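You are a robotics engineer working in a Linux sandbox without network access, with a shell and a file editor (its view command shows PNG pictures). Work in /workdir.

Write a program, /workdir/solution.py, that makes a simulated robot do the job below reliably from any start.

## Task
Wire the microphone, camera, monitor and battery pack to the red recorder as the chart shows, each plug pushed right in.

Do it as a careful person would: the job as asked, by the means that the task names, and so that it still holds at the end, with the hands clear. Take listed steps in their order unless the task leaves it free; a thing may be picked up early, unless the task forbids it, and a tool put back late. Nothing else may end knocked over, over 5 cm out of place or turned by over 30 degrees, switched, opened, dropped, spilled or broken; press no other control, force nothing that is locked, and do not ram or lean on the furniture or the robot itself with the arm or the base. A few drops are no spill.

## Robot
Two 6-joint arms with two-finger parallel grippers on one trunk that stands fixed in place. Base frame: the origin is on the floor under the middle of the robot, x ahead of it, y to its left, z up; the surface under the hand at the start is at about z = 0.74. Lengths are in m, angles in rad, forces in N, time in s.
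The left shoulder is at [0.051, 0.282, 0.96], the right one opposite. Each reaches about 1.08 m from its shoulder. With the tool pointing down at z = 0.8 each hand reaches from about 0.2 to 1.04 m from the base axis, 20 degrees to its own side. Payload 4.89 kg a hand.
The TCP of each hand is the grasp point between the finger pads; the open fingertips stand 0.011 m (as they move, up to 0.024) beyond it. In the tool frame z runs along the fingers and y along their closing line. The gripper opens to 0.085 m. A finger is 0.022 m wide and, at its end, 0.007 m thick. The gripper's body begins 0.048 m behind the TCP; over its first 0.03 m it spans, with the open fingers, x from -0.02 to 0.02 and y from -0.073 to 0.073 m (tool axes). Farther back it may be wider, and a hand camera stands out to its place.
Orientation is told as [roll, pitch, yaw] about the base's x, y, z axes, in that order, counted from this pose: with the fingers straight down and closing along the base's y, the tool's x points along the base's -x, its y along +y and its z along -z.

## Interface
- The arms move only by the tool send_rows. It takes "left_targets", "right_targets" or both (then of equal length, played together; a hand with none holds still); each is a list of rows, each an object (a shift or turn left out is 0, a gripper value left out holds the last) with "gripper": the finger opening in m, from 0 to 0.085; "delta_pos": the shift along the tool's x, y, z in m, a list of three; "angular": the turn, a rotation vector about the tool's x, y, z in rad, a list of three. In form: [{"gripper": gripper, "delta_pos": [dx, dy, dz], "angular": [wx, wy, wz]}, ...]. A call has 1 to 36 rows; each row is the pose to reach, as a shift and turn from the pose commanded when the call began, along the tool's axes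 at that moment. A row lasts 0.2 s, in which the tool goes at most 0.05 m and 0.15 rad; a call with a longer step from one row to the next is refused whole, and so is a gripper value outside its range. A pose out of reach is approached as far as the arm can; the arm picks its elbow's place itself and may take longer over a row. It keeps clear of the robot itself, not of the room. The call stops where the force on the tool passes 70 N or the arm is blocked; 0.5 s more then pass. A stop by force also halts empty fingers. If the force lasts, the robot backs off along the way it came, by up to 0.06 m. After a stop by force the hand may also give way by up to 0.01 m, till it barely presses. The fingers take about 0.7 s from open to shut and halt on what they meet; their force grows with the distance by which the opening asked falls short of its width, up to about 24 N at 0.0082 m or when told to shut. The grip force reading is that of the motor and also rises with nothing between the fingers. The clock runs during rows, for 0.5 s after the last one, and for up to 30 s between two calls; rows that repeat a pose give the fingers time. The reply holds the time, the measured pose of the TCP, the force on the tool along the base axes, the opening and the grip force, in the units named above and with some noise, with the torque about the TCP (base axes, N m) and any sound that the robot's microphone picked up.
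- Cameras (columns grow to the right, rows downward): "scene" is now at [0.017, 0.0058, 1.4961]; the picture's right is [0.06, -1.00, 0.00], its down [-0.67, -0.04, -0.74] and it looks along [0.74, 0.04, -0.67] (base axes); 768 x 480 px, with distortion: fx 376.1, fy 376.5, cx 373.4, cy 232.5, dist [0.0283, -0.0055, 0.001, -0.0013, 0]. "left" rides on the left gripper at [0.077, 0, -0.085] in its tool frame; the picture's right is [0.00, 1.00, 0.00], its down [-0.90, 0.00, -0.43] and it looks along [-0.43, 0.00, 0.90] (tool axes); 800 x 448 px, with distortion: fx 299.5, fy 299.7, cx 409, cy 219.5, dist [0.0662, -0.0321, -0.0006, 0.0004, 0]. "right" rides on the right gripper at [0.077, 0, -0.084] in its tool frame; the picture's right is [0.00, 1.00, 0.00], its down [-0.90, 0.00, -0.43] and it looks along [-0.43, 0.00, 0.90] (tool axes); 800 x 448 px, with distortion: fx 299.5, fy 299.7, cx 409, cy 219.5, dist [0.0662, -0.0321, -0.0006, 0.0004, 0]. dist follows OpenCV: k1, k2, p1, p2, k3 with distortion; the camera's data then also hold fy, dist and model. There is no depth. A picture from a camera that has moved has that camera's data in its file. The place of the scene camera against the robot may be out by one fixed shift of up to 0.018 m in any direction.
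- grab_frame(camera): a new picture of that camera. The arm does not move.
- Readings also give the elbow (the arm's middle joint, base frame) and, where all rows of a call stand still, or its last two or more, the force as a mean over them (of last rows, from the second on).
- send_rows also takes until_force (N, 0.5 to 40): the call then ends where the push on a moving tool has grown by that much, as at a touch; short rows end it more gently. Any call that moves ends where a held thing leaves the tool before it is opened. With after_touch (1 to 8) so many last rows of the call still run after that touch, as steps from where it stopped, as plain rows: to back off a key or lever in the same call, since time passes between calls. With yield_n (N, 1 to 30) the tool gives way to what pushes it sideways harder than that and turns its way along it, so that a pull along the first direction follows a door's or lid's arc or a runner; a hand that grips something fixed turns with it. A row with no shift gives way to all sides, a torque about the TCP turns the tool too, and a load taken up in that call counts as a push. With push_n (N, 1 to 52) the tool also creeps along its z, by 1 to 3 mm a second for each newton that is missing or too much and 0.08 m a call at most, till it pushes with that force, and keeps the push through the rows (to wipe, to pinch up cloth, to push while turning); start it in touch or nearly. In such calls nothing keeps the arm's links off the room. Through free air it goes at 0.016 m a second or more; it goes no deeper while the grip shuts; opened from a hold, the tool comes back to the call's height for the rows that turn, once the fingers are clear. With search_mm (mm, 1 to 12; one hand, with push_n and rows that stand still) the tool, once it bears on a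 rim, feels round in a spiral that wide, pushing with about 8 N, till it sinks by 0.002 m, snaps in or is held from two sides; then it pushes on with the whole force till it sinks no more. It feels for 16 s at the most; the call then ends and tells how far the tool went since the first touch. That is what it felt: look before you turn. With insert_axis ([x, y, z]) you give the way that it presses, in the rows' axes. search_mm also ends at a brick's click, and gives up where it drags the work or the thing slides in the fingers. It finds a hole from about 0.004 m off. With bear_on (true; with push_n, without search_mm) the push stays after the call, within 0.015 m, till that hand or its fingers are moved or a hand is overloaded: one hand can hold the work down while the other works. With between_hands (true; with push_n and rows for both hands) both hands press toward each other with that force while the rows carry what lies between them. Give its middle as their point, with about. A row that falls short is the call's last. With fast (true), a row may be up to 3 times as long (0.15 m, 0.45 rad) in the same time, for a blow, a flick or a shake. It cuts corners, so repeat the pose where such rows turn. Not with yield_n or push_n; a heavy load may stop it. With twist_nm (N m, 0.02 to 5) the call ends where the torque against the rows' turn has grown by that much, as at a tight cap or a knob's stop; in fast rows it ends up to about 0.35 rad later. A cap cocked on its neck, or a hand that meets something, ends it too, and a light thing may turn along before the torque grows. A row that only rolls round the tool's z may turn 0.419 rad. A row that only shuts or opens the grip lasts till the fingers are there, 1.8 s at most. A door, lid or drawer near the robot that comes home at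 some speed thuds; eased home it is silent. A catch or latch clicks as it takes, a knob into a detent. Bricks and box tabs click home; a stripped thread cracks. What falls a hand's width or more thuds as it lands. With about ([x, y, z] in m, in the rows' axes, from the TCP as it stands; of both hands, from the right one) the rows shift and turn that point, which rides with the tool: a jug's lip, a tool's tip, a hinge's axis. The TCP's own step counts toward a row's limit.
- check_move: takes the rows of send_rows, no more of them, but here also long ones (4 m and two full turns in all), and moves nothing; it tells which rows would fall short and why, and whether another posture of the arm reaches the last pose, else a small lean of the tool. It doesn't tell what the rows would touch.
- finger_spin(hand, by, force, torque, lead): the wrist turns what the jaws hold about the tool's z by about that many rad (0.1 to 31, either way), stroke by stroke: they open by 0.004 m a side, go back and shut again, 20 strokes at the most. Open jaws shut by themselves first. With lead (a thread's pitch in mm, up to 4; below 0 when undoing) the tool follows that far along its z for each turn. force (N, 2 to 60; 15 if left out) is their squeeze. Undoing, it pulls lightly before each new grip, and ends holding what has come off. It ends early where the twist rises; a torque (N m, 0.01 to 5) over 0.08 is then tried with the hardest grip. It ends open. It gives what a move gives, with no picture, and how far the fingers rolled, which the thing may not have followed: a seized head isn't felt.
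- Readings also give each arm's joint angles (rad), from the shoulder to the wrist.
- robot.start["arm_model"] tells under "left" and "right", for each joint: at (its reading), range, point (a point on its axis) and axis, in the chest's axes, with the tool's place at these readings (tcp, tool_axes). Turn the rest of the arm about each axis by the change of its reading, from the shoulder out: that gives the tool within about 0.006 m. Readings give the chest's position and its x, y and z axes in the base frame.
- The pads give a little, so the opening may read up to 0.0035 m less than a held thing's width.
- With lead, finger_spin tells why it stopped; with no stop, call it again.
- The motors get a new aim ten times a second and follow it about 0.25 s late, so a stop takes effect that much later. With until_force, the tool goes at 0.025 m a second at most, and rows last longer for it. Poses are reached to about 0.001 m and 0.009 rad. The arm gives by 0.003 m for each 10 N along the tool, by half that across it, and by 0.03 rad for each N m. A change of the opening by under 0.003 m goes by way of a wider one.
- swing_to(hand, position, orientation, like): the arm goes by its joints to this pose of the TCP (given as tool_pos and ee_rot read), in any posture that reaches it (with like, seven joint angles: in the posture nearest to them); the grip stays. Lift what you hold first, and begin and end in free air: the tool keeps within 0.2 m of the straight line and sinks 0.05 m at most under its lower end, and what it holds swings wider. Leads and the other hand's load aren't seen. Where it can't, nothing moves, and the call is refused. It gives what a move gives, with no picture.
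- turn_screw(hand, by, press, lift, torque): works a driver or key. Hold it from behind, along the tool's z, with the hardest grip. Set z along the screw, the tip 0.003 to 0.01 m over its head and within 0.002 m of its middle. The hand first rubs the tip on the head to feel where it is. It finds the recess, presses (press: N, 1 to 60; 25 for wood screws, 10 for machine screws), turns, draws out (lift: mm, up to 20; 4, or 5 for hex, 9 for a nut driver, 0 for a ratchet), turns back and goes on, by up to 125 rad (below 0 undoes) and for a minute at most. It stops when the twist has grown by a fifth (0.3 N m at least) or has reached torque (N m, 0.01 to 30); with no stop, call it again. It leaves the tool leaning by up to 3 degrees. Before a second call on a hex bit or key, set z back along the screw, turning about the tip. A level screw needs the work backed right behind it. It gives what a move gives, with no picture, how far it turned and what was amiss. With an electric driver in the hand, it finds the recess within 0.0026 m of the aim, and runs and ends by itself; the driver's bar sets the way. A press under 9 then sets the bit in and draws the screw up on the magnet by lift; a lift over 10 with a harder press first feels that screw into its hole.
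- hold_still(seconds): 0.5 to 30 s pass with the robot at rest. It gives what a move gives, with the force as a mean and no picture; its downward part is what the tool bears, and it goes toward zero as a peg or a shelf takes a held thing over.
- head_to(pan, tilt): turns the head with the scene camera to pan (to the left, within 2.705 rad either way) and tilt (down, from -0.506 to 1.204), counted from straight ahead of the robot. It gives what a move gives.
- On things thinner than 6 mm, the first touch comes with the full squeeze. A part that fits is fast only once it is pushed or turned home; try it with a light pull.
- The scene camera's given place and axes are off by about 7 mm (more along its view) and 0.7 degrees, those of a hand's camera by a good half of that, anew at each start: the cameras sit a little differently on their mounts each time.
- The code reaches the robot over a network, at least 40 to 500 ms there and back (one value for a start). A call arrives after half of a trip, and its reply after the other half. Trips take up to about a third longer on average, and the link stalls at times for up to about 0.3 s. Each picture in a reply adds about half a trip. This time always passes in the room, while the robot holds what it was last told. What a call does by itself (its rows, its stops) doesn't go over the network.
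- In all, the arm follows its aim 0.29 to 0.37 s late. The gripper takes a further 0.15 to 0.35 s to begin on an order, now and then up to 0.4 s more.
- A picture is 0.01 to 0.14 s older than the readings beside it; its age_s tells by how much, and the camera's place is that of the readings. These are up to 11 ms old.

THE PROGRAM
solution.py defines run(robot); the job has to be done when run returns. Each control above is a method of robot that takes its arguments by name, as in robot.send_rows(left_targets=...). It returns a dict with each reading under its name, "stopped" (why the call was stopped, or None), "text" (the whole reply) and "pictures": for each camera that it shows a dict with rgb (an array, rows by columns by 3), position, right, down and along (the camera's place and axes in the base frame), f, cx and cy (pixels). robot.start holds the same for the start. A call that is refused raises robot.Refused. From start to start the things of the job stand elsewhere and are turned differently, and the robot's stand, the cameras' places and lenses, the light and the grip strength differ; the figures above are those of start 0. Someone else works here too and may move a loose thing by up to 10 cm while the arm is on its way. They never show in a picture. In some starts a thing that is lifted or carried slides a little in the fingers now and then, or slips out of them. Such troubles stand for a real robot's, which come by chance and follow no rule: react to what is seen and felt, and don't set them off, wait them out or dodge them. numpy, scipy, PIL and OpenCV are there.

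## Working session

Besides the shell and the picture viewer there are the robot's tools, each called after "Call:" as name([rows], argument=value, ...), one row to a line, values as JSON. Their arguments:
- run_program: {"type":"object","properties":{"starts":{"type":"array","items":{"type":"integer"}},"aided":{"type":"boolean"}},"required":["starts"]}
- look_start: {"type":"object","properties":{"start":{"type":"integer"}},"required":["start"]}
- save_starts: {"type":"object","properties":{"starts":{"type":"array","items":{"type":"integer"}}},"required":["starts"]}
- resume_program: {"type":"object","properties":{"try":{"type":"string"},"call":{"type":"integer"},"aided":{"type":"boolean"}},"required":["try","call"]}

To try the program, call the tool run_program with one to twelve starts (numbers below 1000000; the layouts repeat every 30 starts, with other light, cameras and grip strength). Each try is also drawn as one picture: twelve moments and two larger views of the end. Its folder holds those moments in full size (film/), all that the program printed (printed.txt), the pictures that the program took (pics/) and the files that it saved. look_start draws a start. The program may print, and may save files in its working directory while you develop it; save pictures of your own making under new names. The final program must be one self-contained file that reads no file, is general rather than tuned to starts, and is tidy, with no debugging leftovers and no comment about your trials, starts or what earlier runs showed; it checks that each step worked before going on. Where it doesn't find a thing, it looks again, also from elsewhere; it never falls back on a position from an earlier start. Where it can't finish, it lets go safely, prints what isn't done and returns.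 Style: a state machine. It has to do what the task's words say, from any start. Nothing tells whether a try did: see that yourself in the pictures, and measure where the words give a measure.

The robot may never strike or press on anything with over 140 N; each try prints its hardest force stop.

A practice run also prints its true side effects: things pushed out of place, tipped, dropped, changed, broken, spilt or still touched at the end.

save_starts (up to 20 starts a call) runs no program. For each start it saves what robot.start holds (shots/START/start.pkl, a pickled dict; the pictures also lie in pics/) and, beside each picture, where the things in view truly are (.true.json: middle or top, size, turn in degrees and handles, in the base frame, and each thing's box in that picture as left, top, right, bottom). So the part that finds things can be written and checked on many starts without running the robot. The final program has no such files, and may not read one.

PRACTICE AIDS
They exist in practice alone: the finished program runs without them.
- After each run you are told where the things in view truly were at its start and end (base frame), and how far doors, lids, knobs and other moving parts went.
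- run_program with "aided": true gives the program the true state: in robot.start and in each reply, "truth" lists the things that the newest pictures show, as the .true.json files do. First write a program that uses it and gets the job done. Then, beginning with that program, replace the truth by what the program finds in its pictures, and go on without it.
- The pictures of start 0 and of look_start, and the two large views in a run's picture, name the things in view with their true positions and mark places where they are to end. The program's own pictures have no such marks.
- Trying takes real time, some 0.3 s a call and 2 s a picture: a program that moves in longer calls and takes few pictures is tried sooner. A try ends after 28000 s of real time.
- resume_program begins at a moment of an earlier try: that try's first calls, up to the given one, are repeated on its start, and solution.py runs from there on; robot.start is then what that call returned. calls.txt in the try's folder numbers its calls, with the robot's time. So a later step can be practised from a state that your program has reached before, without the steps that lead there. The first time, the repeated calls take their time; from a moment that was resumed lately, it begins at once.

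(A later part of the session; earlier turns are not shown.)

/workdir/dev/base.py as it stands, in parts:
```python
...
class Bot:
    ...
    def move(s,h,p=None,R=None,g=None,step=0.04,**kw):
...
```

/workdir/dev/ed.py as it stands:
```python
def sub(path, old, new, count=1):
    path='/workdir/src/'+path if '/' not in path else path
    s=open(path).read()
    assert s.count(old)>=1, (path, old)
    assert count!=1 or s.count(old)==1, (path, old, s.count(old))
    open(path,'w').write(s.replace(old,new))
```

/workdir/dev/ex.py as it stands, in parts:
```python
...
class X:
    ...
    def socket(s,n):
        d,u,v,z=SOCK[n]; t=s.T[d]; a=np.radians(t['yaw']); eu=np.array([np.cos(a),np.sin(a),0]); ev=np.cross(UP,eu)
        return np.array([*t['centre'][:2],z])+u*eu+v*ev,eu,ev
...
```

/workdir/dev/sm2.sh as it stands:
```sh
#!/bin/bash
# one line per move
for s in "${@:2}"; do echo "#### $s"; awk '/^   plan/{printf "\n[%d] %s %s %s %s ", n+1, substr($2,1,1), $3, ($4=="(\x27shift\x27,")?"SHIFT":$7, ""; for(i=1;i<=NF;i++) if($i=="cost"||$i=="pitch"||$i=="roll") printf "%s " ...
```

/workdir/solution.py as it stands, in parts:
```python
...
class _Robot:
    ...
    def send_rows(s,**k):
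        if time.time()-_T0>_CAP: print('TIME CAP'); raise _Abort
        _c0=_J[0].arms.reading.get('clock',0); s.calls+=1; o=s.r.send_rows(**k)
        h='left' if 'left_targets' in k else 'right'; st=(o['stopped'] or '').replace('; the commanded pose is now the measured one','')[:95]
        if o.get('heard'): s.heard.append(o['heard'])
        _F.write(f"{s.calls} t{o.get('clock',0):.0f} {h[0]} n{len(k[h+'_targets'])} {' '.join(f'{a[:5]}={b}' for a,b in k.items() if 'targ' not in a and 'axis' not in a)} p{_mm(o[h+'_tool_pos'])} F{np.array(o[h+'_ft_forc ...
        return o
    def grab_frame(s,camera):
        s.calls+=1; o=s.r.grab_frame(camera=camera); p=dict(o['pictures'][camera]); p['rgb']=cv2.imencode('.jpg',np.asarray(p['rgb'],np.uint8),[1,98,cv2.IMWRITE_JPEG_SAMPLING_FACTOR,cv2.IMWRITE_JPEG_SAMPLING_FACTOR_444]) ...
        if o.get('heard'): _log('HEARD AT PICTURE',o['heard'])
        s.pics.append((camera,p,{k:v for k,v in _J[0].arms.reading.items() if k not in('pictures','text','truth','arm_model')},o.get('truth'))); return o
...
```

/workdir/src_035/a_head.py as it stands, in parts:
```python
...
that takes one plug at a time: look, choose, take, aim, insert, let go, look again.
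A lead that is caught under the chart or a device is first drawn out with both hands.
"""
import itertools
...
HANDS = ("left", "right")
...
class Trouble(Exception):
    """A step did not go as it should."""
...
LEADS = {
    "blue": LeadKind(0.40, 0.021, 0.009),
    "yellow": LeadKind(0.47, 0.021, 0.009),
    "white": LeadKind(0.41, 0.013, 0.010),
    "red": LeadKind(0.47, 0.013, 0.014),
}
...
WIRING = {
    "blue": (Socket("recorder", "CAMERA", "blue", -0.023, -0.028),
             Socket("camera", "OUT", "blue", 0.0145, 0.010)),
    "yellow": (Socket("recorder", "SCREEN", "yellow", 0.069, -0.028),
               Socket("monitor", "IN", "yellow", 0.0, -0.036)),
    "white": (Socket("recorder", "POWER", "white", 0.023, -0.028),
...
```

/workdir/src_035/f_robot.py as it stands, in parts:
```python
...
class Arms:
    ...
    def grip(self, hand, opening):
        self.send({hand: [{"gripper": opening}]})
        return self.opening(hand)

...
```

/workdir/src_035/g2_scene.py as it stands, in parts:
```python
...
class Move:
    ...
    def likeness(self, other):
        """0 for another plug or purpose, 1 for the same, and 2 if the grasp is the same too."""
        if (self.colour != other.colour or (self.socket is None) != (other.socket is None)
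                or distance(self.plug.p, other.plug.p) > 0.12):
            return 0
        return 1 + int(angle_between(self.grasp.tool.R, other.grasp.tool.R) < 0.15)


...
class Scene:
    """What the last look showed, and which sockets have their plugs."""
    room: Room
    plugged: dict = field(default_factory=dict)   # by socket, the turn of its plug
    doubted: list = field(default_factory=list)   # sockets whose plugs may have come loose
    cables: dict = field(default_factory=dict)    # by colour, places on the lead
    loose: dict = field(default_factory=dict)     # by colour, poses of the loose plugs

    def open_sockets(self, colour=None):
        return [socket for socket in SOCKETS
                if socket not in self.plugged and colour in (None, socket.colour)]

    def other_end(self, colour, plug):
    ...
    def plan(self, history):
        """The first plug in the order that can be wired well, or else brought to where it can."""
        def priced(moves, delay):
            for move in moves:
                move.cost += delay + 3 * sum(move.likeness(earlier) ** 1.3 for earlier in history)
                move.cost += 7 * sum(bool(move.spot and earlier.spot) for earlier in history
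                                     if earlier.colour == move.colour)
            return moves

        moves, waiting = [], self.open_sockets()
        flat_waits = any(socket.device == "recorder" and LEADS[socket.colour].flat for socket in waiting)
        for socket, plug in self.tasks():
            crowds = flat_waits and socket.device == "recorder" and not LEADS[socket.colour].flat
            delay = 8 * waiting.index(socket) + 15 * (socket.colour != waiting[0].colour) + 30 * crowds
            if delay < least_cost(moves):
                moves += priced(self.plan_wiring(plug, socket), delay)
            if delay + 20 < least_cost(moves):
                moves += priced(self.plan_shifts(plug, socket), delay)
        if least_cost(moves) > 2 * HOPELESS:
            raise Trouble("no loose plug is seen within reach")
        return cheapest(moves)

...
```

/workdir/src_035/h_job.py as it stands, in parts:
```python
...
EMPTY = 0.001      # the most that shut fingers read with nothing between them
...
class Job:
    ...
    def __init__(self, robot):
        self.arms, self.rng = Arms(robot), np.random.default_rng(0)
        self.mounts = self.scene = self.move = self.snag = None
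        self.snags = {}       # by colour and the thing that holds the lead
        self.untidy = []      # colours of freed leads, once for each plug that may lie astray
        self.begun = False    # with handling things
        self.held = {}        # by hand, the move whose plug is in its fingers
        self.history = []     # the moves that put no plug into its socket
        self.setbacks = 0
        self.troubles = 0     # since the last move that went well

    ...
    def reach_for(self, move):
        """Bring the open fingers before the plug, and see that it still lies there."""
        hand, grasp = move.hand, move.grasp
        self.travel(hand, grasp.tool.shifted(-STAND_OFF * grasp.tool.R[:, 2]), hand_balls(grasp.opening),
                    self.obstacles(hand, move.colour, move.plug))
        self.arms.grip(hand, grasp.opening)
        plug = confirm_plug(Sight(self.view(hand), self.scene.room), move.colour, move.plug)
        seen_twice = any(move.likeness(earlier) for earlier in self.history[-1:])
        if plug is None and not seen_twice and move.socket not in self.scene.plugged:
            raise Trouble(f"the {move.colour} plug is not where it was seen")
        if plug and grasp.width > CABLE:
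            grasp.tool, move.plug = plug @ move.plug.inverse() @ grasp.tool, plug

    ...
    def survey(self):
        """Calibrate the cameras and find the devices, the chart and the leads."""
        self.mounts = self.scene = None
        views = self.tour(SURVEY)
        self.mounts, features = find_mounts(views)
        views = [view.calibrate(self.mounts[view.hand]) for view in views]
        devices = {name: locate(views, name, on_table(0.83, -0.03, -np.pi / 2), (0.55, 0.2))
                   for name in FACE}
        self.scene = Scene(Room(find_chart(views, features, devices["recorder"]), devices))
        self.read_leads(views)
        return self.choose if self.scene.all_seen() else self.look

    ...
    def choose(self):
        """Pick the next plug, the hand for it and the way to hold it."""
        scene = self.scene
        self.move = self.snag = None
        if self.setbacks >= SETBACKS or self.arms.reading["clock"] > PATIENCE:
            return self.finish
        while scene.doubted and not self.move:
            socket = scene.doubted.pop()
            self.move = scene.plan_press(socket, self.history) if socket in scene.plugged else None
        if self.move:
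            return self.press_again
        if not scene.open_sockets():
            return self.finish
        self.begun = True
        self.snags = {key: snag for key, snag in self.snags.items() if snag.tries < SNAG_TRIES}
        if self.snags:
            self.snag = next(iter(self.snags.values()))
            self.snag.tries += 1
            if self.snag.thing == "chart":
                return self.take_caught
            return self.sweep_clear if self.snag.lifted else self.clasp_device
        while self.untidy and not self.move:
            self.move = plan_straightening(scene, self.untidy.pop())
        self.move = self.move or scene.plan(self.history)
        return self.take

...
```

```bash
cd /workdir && cat src/g3_snags.py
```

```text
# ------------------------------------------------------ leads that are caught

# Ways for the tail of a held plug: ahead and outward from the middle of the chart's foot, height
# over the table, and the plug's heading in degrees from outward round toward the robot.
ROUND_CORNER = [(0.0, 0.226, 0.002, 10), (-0.009, 0.222, 0.007, 30), (-0.014, 0.212, 0.011, 55),
                (-0.016, 0.204, 0.012, 65)]
ALONG_FOOT = [(-0.017, 0.19, 0.012, 90), (-0.017, 0.165, 0.012, 115), (-0.017, 0.075, 0.012, 120)]
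AND_BACK = [(-0.016, 0.11, 0.012, 90), (-0.012, 0.165, 0.004, 45)]
NEAR_CORNER = 0.165   # a lead that goes in farther out than this may draw its plug into the fold
LED_ROUND = 0.135   # how far out the lead goes in after its plug has gone along the foot
TAIL = 0.025        # from a plug's middle to where its cable can bend
LEANS, ROLLS = np.radians(range(-60, 61, 10)), np.radians(range(-165, 166, 15))
SWEEP = 0.09        # how far a plug is drawn aside to get its lead from under an edge
CLASP = 0.04        # the opening of fingers that carry a device between them


@dataclass
class Snag:
    """A lead that is caught under a device, or in the chart's fold; the dicts go by each side's hand."""
    colour: str
    thing: str
    ends: dict             # the plug
    entries: dict = None   # how far out from the chart's middle the lead goes in
    free: dict = None      # the length of the lead from the plug to there
    middle: np.ndarray = None   # of the chart's foot
    tries: int = 0
    lifted: bool = False   # the device has been moved off the lead

    @property
    def both_ends(self):
        return min(self.entries.values()) > NEAR_CORNER

    @property
    def hand(self):
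        """The hand that is to peel the lead out of the chart."""
        right, left = self.entries["right"], self.entries["left"]
        if self.both_ends:
            at_corner = [hand for hand in HANDS if distance(self.ends[hand].p, self.middle) > CHART_WIDTH / 2]
            return at_corner[(self.tries - 1) % len(at_corner)] if at_corner else "left"
        return "right" if right > NEAR_CORNER >= left or right > left + 0.1 else "left"

    @property
    def far_entry(self):
        return LED_ROUND if self.both_ends else self.entries[OTHER[self.hand]]

    @property
    def length(self):
        """From the peeling hand's plug to where the lead comes out of the chart again."""
        return self.free[self.hand] + self.entries[self.hand] + self.far_entry

    def advance(self, hand, gain):
        self.free[hand] += max(gain, 0)
        self.entries[hand] -= max(gain, 0)

    def way_to_foot(self, hand, chart):
        """A way that brings a plug before the place where its lead goes in."""
        plug, outward = self.ends[hand], -SIDE[hand]
        u, ahead, height = chart.local(plug.p - TAIL * plug.R[:, 2])
        x, y, _ = plug.R[:, 2] @ chart.R
        heading = np.degrees(np.arctan2(-y, outward * x))
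        if self.entries[hand] > CHART_WIDTH / 2 - 0.02 and ahead > -0.02:
            return [place for place in ROUND_CORNER if place[3] >= min(heading, 65)]
        return [(min(ahead, -0.016), outward * u, max(height, 0.012), heading)]

    def peeling(self):
        """A way that peels the lead off along the chart's foot, with the plug askew to the pull."""
        entry, free = self.entries[self.hand], self.free[self.hand]
        lengths = np.arange(free + 0.015, self.length + 0.14, 0.025)
        angles = np.radians(np.interp(lengths, (0.06, 0.15, 0.3), (125, 100, 85)))
        heights = np.minimum(0.42 * lengths - 0.01, 0.095)
        reach = np.sqrt((lengths - TAIL) ** 2 - heights ** 2)
        outs = np.maximum(entry + free - lengths + reach * np.cos(angles), -0.02)
        headings = np.interp(lengths, (0.08, 0.3), (85, 45))
        return np.column_stack([0.005 - reach * np.sin(angles), outs, heights, headings]).tolist()


def ends_of(plugs):
    return dict(zip(HANDS, sorted(plugs, key=lambda plug: -plug.p[1])))


def depth_under(name, poses, places):
    """How far the deepest of some places lies inside a device's footprint; below 0 if outside."""
    _, half_u, _, half_v, _ = SOLIDS[name][0]
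    u, v, _ = np.moveaxis(poses.inverse().points(places), -1, 0)
    return np.minimum(half_u - np.abs(u), half_v - np.abs(v)).max(-1)


def device_snags(scene):
    """Leads that lie straight, and yet across a device's footprint."""
    for colour, plugs in scene.loose.items():
        if len(plugs) == 2 and distance(plugs[0].p, plugs[1].p) > LEADS[colour].length + 0.02:
            for name, pose in scene.room.devices.items():
                if depth_under(name, pose, np.linspace(plugs[0].p, plugs[1].p, 100)) > 0.012:
                    yield Snag(colour, name, ends_of(plugs))


def along_foot(sights, chart, colour):
    """Places on the table close before the chart where a lead's colour is seen."""
    strip, shape = chart @ Pose(np.array([-CHART_WIDTH / 2, -0.02, 0.002]), np.eye(3)), (420, 24)
    tints, weights = 0, 1e-3
    for sight in sights:
        laid, weight = sight.view.on_plane(sight.tints[colour] / TINT_UNIT, strip, 0.001, shape)
        free, depth = lay(sight.depth, sight.view.homography(strip, 0.001), shape, cv2.INTER_NEAREST)
        tints, weights = tints + laid * weight * (depth < free), weights + weight * (depth < free)
    j, i = np.nonzero(tints / weights > 0.6)
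    return strip.points(0.001 * np.column_stack([i, j, 0 * i]))


def chart_snags(scene, sights):
    """Leads that can be followed from both plugs to the chart, and no further."""
    chart, half = scene.room.chart, CHART_WIDTH / 2
    for colour, plugs in scene.loose.items():
        if len(plugs) < 2:
            continue
        ends = ends_of(plugs)
        seen = np.vstack([scene.cables[colour], along_foot(sights, chart, colour)])
        _, ahead, height = chart.local(seen).T
        seen = seen[(ahead < -0.08) | (height < 0.012)]   # the views agree on much that is not there
        places = np.vstack([[ends[hand].p for hand in HANDS], 0.004 * np.unique(np.round(seen / 0.004), axis=0)])
        tree = cKDTree(places)
        lengths = dijkstra(tree.sparse_distance_matrix(tree, 0.022), indices=[0, 1])
        last = np.argmax(np.nan_to_num(lengths, posinf=0), 1)
        u, ahead, _ = chart.local(places[last]).T
        outs = u * [-1, 1]
        if np.isinf(lengths[0, 1]) and ahead.min() > -0.015 and outs.max() < half + 0.05 and outs.sum() > 0.02:
            entries = np.minimum(outs, half)
            free = lengths[[0, 1], last] + outs - entries
            # A lead that leaves its plug right behind a corner is hooked there, whatever is seen beyond.
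            for k, hand in enumerate(HANDS):
                u, ahead, _ = chart.local(ends[hand].p - 0.04 * ends[hand].R[:, 2])
                if ahead > -0.002 and abs(abs(u) - half) < 0.02:
                    entries[k], free[k] = half, abs(u) - half + 0.04
            yield Snag(colour, "chart", ends, dict(zip(HANDS, entries)), dict(zip(HANDS, free)), chart.p)


def way_points(chart, hand, way):
    """Places and headings of a plug along a way, in the base frame and at short steps."""
    way = np.array(way, float)
    steps = np.maximum(distance(way[1:, :3], way[:-1, :3]) / 0.035, np.abs(np.diff(way[:, 3])) / 32)
    legs = [np.linspace(a, b, int(count) + 2)[1:] for a, b, count in zip(way, way[1:], steps)]
    ahead, out, height, heading = np.vstack([way[0], *legs]).T
    heading = np.radians(heading)
    headings = np.column_stack([-SIDE[hand] * np.cos(heading), -np.sin(heading), 0 * heading]) @ chart.R.T
    tails = chart.points(np.column_stack([-SIDE[hand] * out, ahead, height + 0.002]))
    return tails + TAIL * headings, headings


def turning_cost(angles):
    return 2 * angles ** 2 + 6 * angles ** 4


class Haul:
    """Every lean and wrist roll that a hand may have while its fingertips follow a way."""

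    def __init__(self, hand, chart, way, obstacles):
        self.hand, self.angles = hand, combinations(LEANS, LEANS, ROLLS).T
        self.places, headings = way_points(chart, hand, way)
        self.stages, fingers = [], leaning_direction(self.angles[:, :2])
        for place, heading in zip(self.places, headings):
            poses = from_coordinates(hand, np.column_stack([place - FINGERTIP * fingers, self.angles]))
            poses = poses.shifted(np.outer(fingertip_drop(poses.R, THICK), UP))
            centres, radii, room = arm_balls(hand, poses, body_balls(THICK))
            cost = nearness(obstacles.clearance(centres, radii) - 0.008, 0.006) + nearness(room - 0.004, 0.002)
            self.stages.append((poses, cost, heading, place[2] - TABLE))

    def plan(self, move):
        """The cost of taking a held plug along the way, and the best tool poses for it."""
        values, later = [], np.zeros((len(LEANS), len(LEANS), len(ROLLS)))
        for poses, cost, heading, height in reversed(self.stages):
            plug = poses.R @ move.grasp.held.R
            slope, twist = np.abs(plug[:, 2, 2]), 1 - plug[:, 2] @ move.plug.R[2]
            # Close to the chart little cable is free to bend, so that the heading counts most there.
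            cost = cost + (12 if height < 0.03 else 2) * (1 - plug[..., 2] @ heading) + twist
            cost += 300 * np.maximum(0.028 * slope - 0.004 - height, 0)
            later = cost.reshape(later.shape) + later
            values.insert(0, later.ravel())
            for axis, angles in enumerate((LEANS, LEANS, ROLLS)):
                turns = turning_cost(np.subtract.outer(angles, angles))
                later = np.moveaxis((np.moveaxis(later, axis, -1)[..., None, :] + turns).min(-1), -1, axis)
        angles, totals, path = to_coordinates(self.hand, move.grasp.tool)[3:], [], []
        for value, (poses, *_) in zip(values, self.stages):
            value = value + turning_cost(self.angles - angles).sum(1)
            angles = self.angles[np.argmin(value)]
            totals.append(value.min())
            path.append(poses[np.argmin(value)])
        return totals[0], path


def plan_hold(hand, chart, obstacles):
    """A pose for the shut fingers low on the chart's face, as near its middle as the hand can reach."""
    across, lean, bearing, roll = combinations(np.arange(0, 0.19, 0.014), np.radians(range(25, 71, 5)),
                                               np.radians(range(-20, 71, 10)), np.arange(4) * np.pi / 2)
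    places = chart_panel(chart).points(np.column_stack([-SIDE[hand] * across, 0 * across + 0.045, 0 * across]))
    z = leaning_direction(np.column_stack([np.cos(bearing), -SIDE[hand] * np.sin(bearing)]) * lean[:, None])
    poses = Pose(places - FINGERTIP * z, frame(z, -AHEAD) @ turn(UP, roll))
    cost = 40 * across + z[:, 2] + 2 * np.abs(z[:, 1] + 0.4 * SIDE[hand])
    cost += pose_cost(hand, poses, body_balls(0), obstacles)
    cost += HOPELESS * (arm_balls(hand, poses.shifted(0.012 * AHEAD), body_balls(0))[2] < 0.002)
    if cost.min() > HOPELESS:
        raise Trouble(f"the {hand} hand finds no place to hold the chart")
    return poses[np.argmin(cost)]


def spot_before_chart(move, chart, obstacles, wanted):
    """Where to lay a freed plug, about so far out along the chart's foot, and the cost of that."""
    out, ahead, heading = combinations(np.arange(0.05, 0.33, 0.015), (-0.012, -0.02, -0.03),
                                       np.radians(range(0, 181, 20)))
    along = np.column_stack([-SIDE[move.hand] * np.cos(heading), -np.sin(heading), 0 * heading])
    places = np.column_stack([-SIDE[move.hand] * out, ahead + 0.015 * along[:, 1], 0 * out + THICK / 2])
    spots = chart @ Pose(places, frame(along, UP))
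    cost = 40 * np.abs(out - wanted) + 40 * np.abs(ahead + 0.018) + 3 * heading
    cost += pose_cost(move.hand, laying(move.grasp, move.plug, spots), body_balls(0.022), obstacles)
    cost += nearness(obstacles.clearance(spots.points([(0, 0, 0), (0, 0, 0.02)]), 0.016, table=False), 0.003)
    return cost.min(), spots.shifted(0)[np.argmin(cost)]


def plan_straightening(scene, colour):
    """A move that brings a freed lead back into line with the chart's foot, or None."""
    if len(scene.loose[colour]) < 2:
        return None
    chart, ends = scene.room.chart, ends_of(scene.loose[colour])
    astray = {hand: abs(chart.local(plug.p)[1] + 0.015) for hand, plug in ends.items()}
    hand = max(astray, key=astray.get)
    if astray[hand] < 0.033:
        return None
    other_arm = parked_arm(OTHER[hand])
    grasps = scene.grasps(hand, colour, ends[hand], other_arm, 80, FOR_SHIFTING)
    moves = [Move(hand, colour, ends[hand], grasps[k], grasps.cost[k]) for k in np.argsort(grasps.cost)[:60:3]]
    span = distance(*(plug.p for plug in ends.values())) + 0.05
    wanted = min(span - SIDE[hand] * chart.local(ends[OTHER[hand]].p)[0], 0.265)
    for move in moves:
        cost, move.spot = spot_before_chart(move, chart, scene.obstacles(other_arm, colour), wanted)
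        move.cost += cost + angle_between(move.grasp.tool.R, laying(move.grasp, move.plug, move.spot).R)
    return cheapest(moves) if least_cost(moves) < 40 else None


def clear_place(scene, snag):
    """A pose, little shifted and turned, at which a device stands clear of all leads."""
    du, dv, yaw = combinations(np.arange(-0.02, 0.021, 0.005), np.arange(-0.046, 0.047, 0.002),
                               np.radians(range(-24, 25, 3)))
    poses = scene.room.devices[snag.thing] @ Pose(np.column_stack([du, dv, 0 * du]), turn(UP, yaw))
    places = [np.linspace(*(plug.p for plug in plugs), 60) for plugs in scene.loose.values() if len(plugs) == 2]
    for name, pose in scene.room.devices.items():
        if name != snag.thing:
            u0, u1, v0, v1, _ = SOLIDS[name][0]
            corners = pose.points([(u0 - 0.02, v0, 0), (u1 + 0.02, v0, 0), (u1 + 0.02, v1, 0), (u0 - 0.02, v1, 0)])
            places += list(np.linspace(corners, np.roll(corners, 1, 0), 10))
    gap = -depth_under(snag.thing, poses, np.vstack(places))
    cost = nearness(gap - 0.011, 0.004) + (np.hypot(du, dv) / 0.042) ** 8 + (yaw / 0.4) ** 4
    return poses[np.argmin(cost)]


def touches_device(scene, snag):
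    """Whether a lead is seen to run right up to a device's foot."""
    places = scene.cables[snag.colour]
    places = places[places[:, 2] < TABLE + 0.007]
    return len(places) > 0 and depth_under(snag.thing, scene.room.devices[snag.thing], places) > -0.006


def plan_sweep(scene, snag):
    """A move for the plug that lies nearer to a device, and the direction that leads away from the device."""
    device = scene.room.devices[snag.thing]
    plug, far = sorted(snag.ends.values(), key=lambda plug: distance(plug.p, device.p))
    aside = unit(np.cross(UP, far.p - plug.p))
    aside *= np.sign(aside @ (plug.p - device.p))
    spot, moves = Pose(plug.p + 0.02 * aside, frame(level(plug.R[:, 2]), UP)), []
    for hand in HANDS:
        other_arm = parked_arm(OTHER[hand])
        grasps = scene.grasps(hand, snag.colour, plug, other_arm, 80, FOR_SHIFTING)
        grasps.cost += pose_cost(hand, grasps.tool.shifted(SWEEP * aside + 0.02 * UP), hand_balls(THICK),
                                 scene.obstacles(other_arm, snag.colour))
        moves.append(Move(hand, snag.colour, plug, grasps.best(), grasps.cost.min(), spot=spot))
    if least_cost(moves) > HOPELESS:
        raise Trouble(f"the caught {snag.colour} lead is out of reach")
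    return cheapest(moves), aside


def plan_clasp(hand, scene, name, places, other_arm):
    """A tool pose in a device's axes, with both fingertips on its end, that suits some places of it."""
    _, half_u, _, _, top = SOLIDS[name][0]
    lean, tilt, flip = combinations(np.radians(range(20, 61, 5)), np.radians(range(-30, 31, 10)), (0, np.pi))
    R = turn(AHEAD, tilt) @ turn(LEFT, -SIDE[hand] * lean) @ turn(UP, flip) @ FINGERS_DOWN
    edge = np.array([-SIDE[hand] * half_u, 0, top - 0.007]) - np.outer(np.abs(R[:, 2, 1]), UP) * CLASP / 2
    tool = Pose(edge - 0.011 * R[..., 0] * np.sign(SIDE[hand] * R[:, :1, 0]) - FINGERTIP * R[..., 2], R)
    cost = 3 * np.abs(lean - 0.6) + 4 * np.abs(tilt)
    for place in places:
        room = Room(scene.room.chart, {**scene.room.devices, name: place})
        obstacles = replace(scene, room=room).obstacles(other_arm)
        beside = place @ tool.shifted(-0.004 * SIDE[hand] * AHEAD)
        cost += pose_cost(hand, beside, body_balls(CLASP), obstacles)
        cost += nearness(obstacles.clearance(beside.points(finger_balls(CLASP)[:, :3]), 0.004), 0.002)
    if cost.min() > HOPELESS:
        raise Trouble(f"the {hand} hand cannot get at the {name}")
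    return tool[np.argmin(cost)]
```

```bash
cd /workdir && for r in 28 34 35; do for d in runs/0${r}_start*; do s=${d##*start}; echo -n "$r $s: "; dev/sm2.sh $r $s | grep -E '^\[' | awk '{printf "%s-%s(%s) ", substr($3,1,1), substr($4,1,3), $5}' | cut -c1-400; echo; done; done; cat > /tmp/jam.py <<'EOF'
def run(robot):
    def g(v, n=1):
        r = robot.send_rows(left_targets=[{"gripper": v}] * n)
        print(v, r["left_gripper_width"], r["left_grasp_force"], r["left_ft_force"], r["stopped"])
    print(robot.start["left_gripper_width"], robot.start["left_tool_pos"])
    robot.send_rows(left_targets=[{"delta_pos": [0, 0, -0.02 * k]} for k in range(1, 5)])
    for v in (0.03, 0.085, 0.0, 0.085, 0.04, 0.085):
        g(v)
    robot.grab_frame(camera="left")
EOF
cp solution.py /tmp/solution_dbg35.py; cp /tmp/jam.py solution.py; head -60 runs/035_start264/calls.txt | tail -22 | cut -c1-150
```

```text
28 150: b-rec(4.2/4.5) b-cam(0.8/10.0) b-rec(7.8/11.1) b-rec(5.2/12.4) b-cam(7.2/11.7) w-bat(13.4/14.0) y-mon(13.4/19.8) y-rec(6.2/18.2) y-SHI(1.3/18.4) y-rec(2.0/7.4) w-SHI(10.0/24.1) w-rec(2.5/5.4) r-mic(2.2/3.2) r-rec(1.1/4.2) 

28 151: b-rec(3.7/4.0) b-cam(6.7/11.5) w-bat(4.6/5.9) y-mon(8.1/15.2) y-mon(6.6/15.6) y-rec(2.8/12.5) w-rec(2.2/4.2) r-mic(3.7/4.4) r-rec(3.5/6.9) 

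28 154: b-rec(3.0/3.2) b-cam(1.2/2.2) w-bat(0.2/1.0) y-mon(13.7/19.8) y-rec(1.5/14.2) w-rec(13.3/16.1) r-mic(16.5/17.0) r-rec(6.8/9.6) 

28 155: b-rec(4.7/5.6) b-cam(1.7/2.5) w-bat(4.9/5.8) y-mon(11.1/18.3) y-rec(3.6/15.6) y-mon(3.5/14.1) w-rec(6.8/8.9) r-mic(8.0/9.0) r-rec(6.4/9.4) 

28 156: r-SHI(1.3/3.2) b-rec(0.6/1.0) b-cam(2.2/4.0) w-bat(1.7/2.2) y-mon(0.2/6.8) y-rec(5.8/17.2) w-rec(1.7/3.7) r-mic(9.1/9.6) r-rec(4.8/30.2) r-rec(2.4/31.2) y-rec(0.5/1.0) r-mic(1.1/1.1) y-mon(1.3/1.3) w-bat(0.5/0.5) b-cam(1.7/1.7) b-rec(2.1/2.1) 

28 157: b-rec(5.5/6.7) w-bat(3.8/27.9) b-SHI(5.0/28.7) b-cam(6.9/8.7) w-SHI(5.1/22.2) w-bat(8.7/13.0) y-mon(12.5/19.7) y-rec(25.8/35.0) y-rec(19.8/36.2) y-rec(3.9/26.5) r-mic(3.4/27.9) w-rec(2.5/6.9) r-mic(4.8/9.3) r-mic(5.5/13.0) r-mic(8.7/19.2) r-SHI(16.4/35.8) r-SHI(1.6/33.2) r-rec(5.7/9.9) 

28 158: b-rec(3.5/5.4) b-cam(6.1/10.6) w-bat(0.6/1.0) y-mon(12.1/18.5) y-mon(3.1/5.5) y-mon(2.9/8.5) w-bat(0.5/0.5) b-cam(1.7/1.7) b-rec(0.5/0.5) y-rec(2.6/20.8) w-rec(0.9/31.9) r-rec(2.8/35.3) r-mic(4.6/29.7) y-mon(7.6/21.6) 

28 160: b-rec(3.4/3.8) b-cam(1.4/2.7) w-bat(9.0/14.7) y-mon(12.0/18.2) y-rec(3.6/8.7) w-rec(2.5/5.8) r-mic(6.5/7.0) r-rec(3.2/5.5) 

28 163: r-SHI(9.7/11.5) r-SHI(2.7/6.3) b-rec(2.1/2.5) b-cam(10.7/13.9) b-cam(11.4/17.6) b-SHI(4.7/18.3) b-cam(8.6/16.1) b-cam(4.9/17.0) w-bat(4.2/5.7) y-mon(10.0/17.1) y-mon(2.6/5.0) w-bat(0.5/0.5) b-cam(1.7/1.7) b-rec(0.5/0.5) y-rec(12.9/34.5) y-SHI(2.8/38.4) y-rec(7.2/23.0) w-rec(2.1/28.7) y-mon(5.7/23.0) y-SHI(19.6/58.0) y-mon(2.0/13.2) y-mon(7.4/21.9) 

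28 168: b-rec(0.3/0.6) b-cam(6.2/11.8) b-cam(6.6/14.3) w-bat(3.3/4.2) w-SHI(13.1/28.5) y-mon(5.8/35.0) y-mon(12.3/43.6) w-bat(1.1/2.1) b-cam(1.7/1.7) b-rec(0.5/0.5) w-bat(8.7/10.3) w-bat(0.1/1.2) w-bat(0.0/4.1) w-bat(6.7/18.7) y-rec(0.2/36.9) w-rec(13.5/35.3) w-bat(4.0/11.6) w-bat(3.9/14.5) 

28 171: r-SHI(0.9/2.5) r-SHI(4.9/11.6) b-rec(5.3/5.6) b-SHI(2.1/22.2) b-cam(0.6/1.6) w-bat(2.9/3.2) y-mon(0.5/7.0) y-rec(3.9/17.4) y-rec(2.8/7.3) w-rec(1.9/5.4) w-rec(1.3/7.7) w-rec(0.4/11.5) w-rec(1.9/14.9) w-rec(3.6/17.8) w-rec(2.0/19.4) r-mic(8.0/9.7) 

28 176: r-SHI(10.8/13.0) r-SHI(13.4/15.2) b-rec(3.9/4.5) b-cam(6.7/8.6) b-cam(5.3/10.2) b-cam(6.7/18.0) w-SHI(10.5/21.9) w-bat(0.3/0.6) y-mon(6.6/18.0) y-SHI(8.9/27.2) y-rec(1.2/10.1) w-rec(7.1/11.3) r-SHI(15.8/57.9) r-rec(3.2/12.9) r-SHI(12.2/52.6) 

34 216: r-SHI(1.3/2.9) r-SHI(4.5/9.9) r-SHI(7.9/19.1) r-SHI(8.6/26.0) r-SHI(3.9/20.9) b-rec(0.5/0.9) b-cam(0.9/2.5) w-bat(10.6/12.6) w-bat(2.0/3.9) y-rec(2.6/15.3) y-mon(6.5/20.8) y-mon(3.4/20.8) y-mon(1.8/23.2) w-rec(2.1/26.1) 

34 218: b-rec(3.4/5.3) b-cam(11.9/17.5) b-cam(5.3/13.5) w-bat(0.5/1.0) y-mon(10.1/22.2) y-SHI(8.1/38.7) y-rec(2.2/21.9) w-rec(1.7/8.8) r-rec(2.4/12.0) r-mic(12.0/15.0) 

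34 219: r-SHI(1.6/4.8) r-SHI(0.3/3.5) r-SHI(0.2/1.0) b-rec(3.1/4.4) b-cam(3.4/5.5) w-bat(1.2/1.5) y-mon(0.1/6.2) y-SHI(4.7/32.9) y-rec(1.8/15.5) w-rec(3.1/6.6) r-mic(2.8/4.2) r-rec(8.4/25.7) r-rec(8.5/13.8) 

34 221: r-SHI(13.8/15.7) r-SHI(14.2/21.2) r-SHI(12.0/21.0) r-SHI(13.7/25.5) b-rec(5.5/6.0) b-SHI(2.1/20.8) b-cam(3.0/3.9) w-bat(2.0/2.9) y-mon(3.4/11.3) y-SHI(6.5/33.4) y-rec(1.6/14.5) w-rec(2.8/5.9) r-SHI(7.8/74.4) 

34 222: r-SHI(4.1/5.3) r-SHI(5.7/6.1) r-SHI(1.4/2.6) r-SHI(14.4/16.5) b-rec(1.4/1.7) b-cam(2.9/4.7) w-bat(15.2/15.3) y-mon(0.4/7.0) y-rec(9.8/20.9) w-rec(5.5/9.0) r-mic(14.8/16.2) r-rec(4.0/6.8) 

34 223: r-SHI(10.2/11.2) b-rec(2.7/3.2) b-cam(5.9/8.9) w-bat(5.3/6.4) y-SHI(3.5/26.1) y-mon(5.9/13.5) y-rec(12.6/31.4) w-rec(2.3/6.6) r-rec(12.8/23.2) r-mic(17.8/18.9) 

34 227: r-SHI(6.1/9.6) r-SHI(2.3/3.9) r-SHI(3.9/4.8) b-rec(5.3/7.1) b-cam(3.0/5.4) w-bat(1.8/2.6) y-mon(1.4/7.7) y-rec(4.0/12.2) y-rec(3.6/9.0) w-rec(2.2/6.4) r-mic(29.5/30.2) r-rec(15.7/17.0) 

34 229: r-SHI(2.0/3.2) r-SHI(7.0/8.9) r-SHI(2.9/3.7) b-rec(0.6/0.9) b-cam(3.6/5.8) w-bat(6.5/6.7) y-mon(0.1/6.4) y-rec(4.8/15.8) w-rec(5.5/8.3) r-mic(21.0/22.2) r-rec(10.4/12.5) r-rec(3.9/9.1) r-rec(4.8/12.4) 

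34 236: r-SHI(10.9/12.6) b-rec(4.1/5.5) b-cam(4.2/7.1) w-SHI(10.1/22.2) w-bat(0.3/0.9) y-mon(5.5/16.7) y-rec(13.4/23.4) w-rec(3.8/7.9) r-mic(13.6/15.7) r-rec(41.1/43.9) r-SHI(16.0/54.1) r-rec(3.9/9.2) 

34 239: r-SHI(7.8/10.2) r-SHI(1.0/1.8) r-SHI(1.0/2.2) b-rec(1.4/2.4) b-rec(1.2/5.6) b-rec(2.9/11.2) b-rec(1.1/11.2) b-cam(2.7/11.9) b-rec(10.0/11.5) b-cam(11.3/25.3) b-SHI(7.3/22.2) b-rec(0.8/13.5) b-SHI(5.5/27.2) b-rec(0.1/15.6) b-rec(0.1/19.2) b-rec(1.9/25.2) b-cam(1.7/8.8) w-bat(8.5/9.0) y-mon(4.3/11.4) y-rec(9.6/12.3) 

35 242: r-SHI(1.0/2.1) r-SHI(9.8/13.6) b-rec(8.6/9.2) b-cam(7.5/10.9) b-cam(5.7/14.9) w-bat(0.6/1.1) y-mon(2.8/9.5) y-rec(1.6/6.7) w-rec(8.0/11.1) r-rec(5.4/15.4) r-mic(5.4/10.0) 

35 246: r-SHI(1.3/2.9) r-SHI(3.9/4.7) r-SHI(2.0/4.5) r-SHI(32.6/34.7) b-rec(0.6/1.0) b-cam(1.0/1.8) w-bat(4.6/5.3) y-mon(1.5/8.2) y-rec(2.8/5.9) y-SHI(2.4/21.7) y-rec(2.6/7.6) w-rec(1.5/3.0) r-mic(7.5/12.7) r-rec(2.4/6.6) 

35 248: b-rec(1.9/7.3) b-cam(2.8/17.5) w-bat(0.6/0.9) y-mon(9.7/20.7) y-SHI(6.3/28.0) y-rec(13.1/20.4) w-rec(2.2/8.3) r-rec(2.6/12.0) r-mic(15.7/18.1) 

35 251: r-SHI(12.6/14.1) r-SHI(12.0/16.5) r-SHI(10.7/19.3) r-SHI(14.0/25.5) r-SHI(3.4/16.6) r-SHI(5.4/9.7) r-SHI(2.9/6.6) b-rec(5.8/6.3) b-cam(4.3/8.2) w-bat(3.4/3.7) y-mon(3.5/10.3) y-SHI(6.9/23.0) y-rec(6.8/9.8) w-rec(2.9/8.2) r-SHI(0.9/97.7) r-rec(3.0/21.0) r-mic(12.7/13.8) 

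35 254: r-SHI(1.1/3.0) r-SHI(3.0/8.4) b-cam(3.0/12.5) y-rec(2.2/41.6) w-SHI(9.0/43.9) w-bat(1.4/24.6) y-mon(3.7/37.3) r-mic(4.5/36.6) w-rec(3.7/56.9) r-rec(3.5/57.2) b-SHI(47.3/86.9) 

35 257: r-SHI(5.6/9.1) r-SHI(3.0/7.4) r-SHI(2.6/4.6) r-SHI(4.3/18.1) b-rec(1.7/2.2) b-rec(2.7/6.2) b-cam(3.9/7.4) w-bat(2.4/2.8) y-mon(1.5/7.9) y-rec(3.5/12.6) w-rec(2.2/7.1) r-rec(1.0/11.1) r-mic(17.9/46.2) 

35 259: r-SHI(2.2/3.3) r-SHI(0.1/4.5) b-rec(0.6/1.0) b-cam(3.1/5.4) w-bat(11.6/11.9) y-mon(0.6/6.9) y-rec(5.6/16.0) w-rec(12.9/14.8) r-mic(19.4/20.5) r-rec(10.9/31.0) r-rec(4.0/9.3) 

35 261: r-SHI(1.0/2.2) r-SHI(0.7/3.9) b-rec(1.6/2.1) b-cam(5.4/6.3) w-bat(1.6/2.3) y-mon(0.8/7.1) y-SHI(0.2/22.1) y-rec(7.6/12.4) w-rec(3.4/7.5) r-mic(2.3/13.9) r-rec(3.7/6.0) r-rec(4.0/8.3) r-rec(4.6/11.8) 

35 263: r-SHI(4.6/5.8) r-SHI(5.8/7.5) b-rec(1.7/2.5) b-rec(1.5/5.1) b-rec(3.8/9.8) b-cam(3.0/5.3) w-bat(0.5/1.1) y-mon(0.8/7.2) y-rec(8.6/14.7) y-rec(2.0/5.4) w-rec(1.7/5.0) r-mic(2.7/3.8) r-SHI(1.9/30.8) r-SHI(1.2/40.3) r-SHI(0.9/50.5) r-SHI(1.8/61.7) r-rec(1.0/2.6) 

35 264: r-SHI(9.5/13.0) r-SHI(10.8/16.0) r-SHI(5.4/13.5) r-SHI(15.1/26.4) r-SHI(8.6/22.5) r-SHI(5.5/25.7) r-SHI(12.9/36.0) r-SHI(6.5/31.7) b-rec(1.3/1.7) b-cam(1.5/2.1) b-cam(2.0/5.6) b-cam(2.5/9.5) b-cam(3.6/13.6) b-cam(5.5/19.7) b-SHI(3.5/18.4) b-cam(6.4/22.0) b-cam(4.6/23.6) w-bat(0.7/24.5) b-SHI(2.8/27.6) b-cam(1.9/24.7) b-cam(4.2/30.3) b-cam(3.3/32.3) 

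35 266: r-SHI(10.9/12.6) r-SHI(10.4/12.1) r-SHI(12.7/17.5) r-SHI(10.4/13.1) b-rec(4.0/4.7) b-cam(4.6/7.4) w-SHI(10.4/22.1) w-bat(0.2/0.4) y-SHI(1.8/22.4) y-mon(0.1/6.1) y-rec(8.1/14.5) w-rec(3.3/8.0) r-mic(5.3/7.1) r-rec(6.7/11.2) r-rec(11.5/16.1) r-rec(13.8/24.0) r-rec(14.4/25.0) 

35 269: r-SHI(7.0/9.7) b-rec(1.4/2.6) b-cam(8.1/10.0) w-bat(2.5/3.0) y-rec(9.1/21.2) w-rec(2.3/28.0) y-mon(10.2/27.5) r-rec(0.3/10.4) r-mic(15.2/16.4) 

39 71.7 s send_rows
40 72.7 s send_rows
41 77.1 s send_rows
42 78.7 s send_rows
43 79.3 s send_rows
44 85.1 s send_rows
45 86.3 s send_rows
46 88.3 s send_rows
47 91.1 s send_rows
48 92.3 s send_rows
49 94.3 s send_rows
50 98.0 s send_rows
51 100.2 s send_rows
52 100.3 s grab_frame
53 100.5 s grab_frame
54 103.8 s send_rows
55 103.9 s grab_frame
56 104.1 s grab_frame
57 107.4 s send_rows
58 107.5 s grab_frame
59 107.7 s grab_frame
60 110.4 s send_rows
```

Call:
resume_program(try="035_start264", call=44)

```text
start 264: the program ran to its end; ended at 123 s after 8 calls; force stops 1, the hardest at 70 N; side effects: filming chart is still touched; picture: runs/036_start264/film.png
truly, at the start (base frame, m): red lead middle [1.003, -0.102, 0.745]; red plug middle [1.02, 0.158, 0.746], turned -7.0 degrees; red plug middle [0.989, -0.36, 0.746], turned 4.0 degrees; blue lead middle [0.856, -0.076, 0.743]; blue plug middle [0.863, 0.146, 0.746], turned -2.0 degrees; blue plug middle [0.849, -0.298, 0.746], turned -2.0 degrees; white lead middle [0.905, -0.105, 0.743]; white plug middle [0.905, 0.123, 0.746], turned 0.0 degrees; white plug middle [0.905, -0.333, 0.746], turned 0.0 degrees; yellow lead middle [0.94, -0.115, 0.743]; yellow plug middle [0.94, 0.142, 0.746], turned 0.0 degrees; yellow plug middle [0.94, -0.372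, 0.746], turned 0.0 degrees; battery pack middle [0.776, -0.427, 0.771], turned -98.0 degrees; recorder middle [0.775, -0.115, 0.767], turned -90.0 degrees; camera middle [0.75, 0.182, 0.781], turned -65.0 degrees; monitor middle [0.917, -0.514, 0.795], turned -105.0 degrees
truly, at the end (base frame, m): red lead middle [1.006, -0.105, 0.745]; red plug middle [0.976, 0.094, 0.777], turned 74.0 degrees; red plug middle [0.975, -0.353, 0.746], turned -3.0 degrees; blue lead middle [0.856, -0.076, 0.743]; blue plug middle [0.863, 0.146, 0.746], turned -2.0 degrees; blue plug middle [0.849, -0.298, 0.746], turned -2.0 degrees; white lead middle [0.905, -0.105, 0.743]; white plug middle [0.9, 0.122, 0.746], turned 4.0 degrees; yellow lead middle [0.937, -0.115, 0.743]; yellow plug middle [0.917, 0.141, 0.746], turned 9.0 degrees; wiring chart middle [1.104, -0.102, 0.873], turned -90.0 degrees; microphone middle [0.935, 0.272, 0.82], turned -84.0 degrees; camera middle [0.75, 0.182, 0.781], turned -65.0 degrees; recorder middle [0.775, -0.115, 0.767], turned -90.0 degrees; monitor middle [0.917, -0.514, 0.795], turned -105.0 degrees
0.0 [0.969, 0.1366, 0.7731]
0.03 0.0 0.1 [-0.1, -0.1, -0.1] None
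0.085 0.0 0.0 [-0.6, 0.2, -0.3] None
0.0 0.0 0.1 [0.0, 0.9, 0.2] None
0.085 0.0 0.0 [-0.2, -0.5, -0.2] None
0.04 0.0 0.0 [-0.4, 0.0, 0.0] None
0.085 0.0 0.0 [0.3, -0.3, 0.1] None
```

```bash
cd /workdir && cat > /tmp/e1.py <<'EOF'
exec(open('/workdir/dev/ed.py').read())
sub('a_head.py', '''A lead that is caught under the chart or a device is first drawn out with both hands.
''', '''A lead that is caught is freed first, with both hands: it is peeled out of the
chart's fold, or the device that stands on it is lifted off.
''')
# hands that work
sub('g2_scene.py', '''    room: Room
    plugged: dict''', '''    room: Room
    hands: list                                   # those whose fingers work
    plugged: dict''')
s=open('/workdir/src/g2_scene.py').read()
assert s.count('        for hand in HANDS:\n')==3
s=s.replace('        for hand in HANDS:\n','        for hand in self.hands:\n')
open('/workdir/src/g2_scene.py','w').write(s)
sub('g2_scene.py', '''            crowds = flat_waits and socket.device == "recorder" and not LEADS[socket.colour].flat
            delay = 8 * waiting.index(socket) + 15 * (socket.colour != waiting[0].colour) + 30 * crowds
''', '''            earlier = waiting[:waiting.index(socket)]
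            crowds = flat_waits and socket.device == "recorder" and not LEADS[socket.colour].flat
            drags = WIRING[socket.colour][0] in earlier   # its other plug would end up behind the recorder
            delay = 8 * len(earlier) + 15 * (socket.colour != waiting[0].colour) + 30 * crowds + 60 * drags
''')
sub('g2_scene.py', '''sum(move.likeness(earlier) ** 1.3 for earlier in history)
                move.cost += 7 * sum(bool(move.spot and earlier.spot) for earlier in history
                                     if earlier.colour == move.colour)''', '''sum(move.likeness(past) ** 1.3 for past in history)
                move.cost += 7 * sum(bool(move.spot and past.spot) for past in history if past.colour == move.colour)''')
sub('h_job.py', '''        self.mounts = self.scene = self.move = self.snag = None
        self.snags''', '''        self.mounts = self.scene = self.move = self.snag = None
        self.hands = list(HANDS)
        self.snags''')
sub('h_job.py', '''devices["recorder"]), devices))''', '''devices["recorder"]), devices), self.hands)''')
sub('h_job.py', '''        self.arms.grip(hand, grasp.opening)
        plug = confirm''', '''        if all(self.arms.grip(hand, grasp.opening) < EMPTY for _ in range(2)):
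            self.hands.remove(hand)
            raise Trouble(f"the {hand} hand's fingers are jammed")
        plug = confirm''')
sub('h_job.py', '''        if self.snags:
            self.snag = next''', '''        if self.snags and len(self.hands) == 2:
            self.snag = next''')
sub('h_job.py', '''        while self.untidy and not self.move:''', '''        while self.untidy and len(self.hands) == 2 and not self.move:''')
EOF
python3 /tmp/e1.py; cat src/[a-y]*_*.py > /tmp/clean.py; awk 'length>115{print FILENAME": "FNR": "length}' src/[a-y]*_*.py; python3 - <<'EOF'
import ast,re,collections
src=open('/tmp/clean.py').read(); t=ast.parse(src)
names=set()
for n in ast.walk(t):
    if isinstance(n,(ast.FunctionDef,ast.ClassDef)): names.add(n.name)
    if isinstance(n,(ast.Import,ast.ImportFrom)): names|={a.asname or a.name for a in n.names}
for n in t.body:
    if isinstance(n,ast.Assign):
        for x in ast.walk(n.targets[0]):
            if isinstance(x,ast.Name): names.add(x.id)
for n in sorted(names):
    c=len(re.findall(r'\b'+n+r'\b',src))
    if c<2: print('unused',n)
# unused locals / args
for f in ast.walk(t):
    if isinstance(f,ast.FunctionDef):
        st={x.id for x in ast.walk(f) if isinstance(x,ast.Name) and isinstance(x.ctx,ast.Store)}|{a.arg for a in f.args.args}
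        ld={x.id for x in ast.walk(f) if isinstance(x,ast.Name) and isinstance(x.ctx,ast.Load)}
        u=st-ld-{'_','self'}
        if u: print(f.name,u)
EOF
```

```text
src/g2_scene.py: 172: 117
unused __matmul__
unused __str__
```

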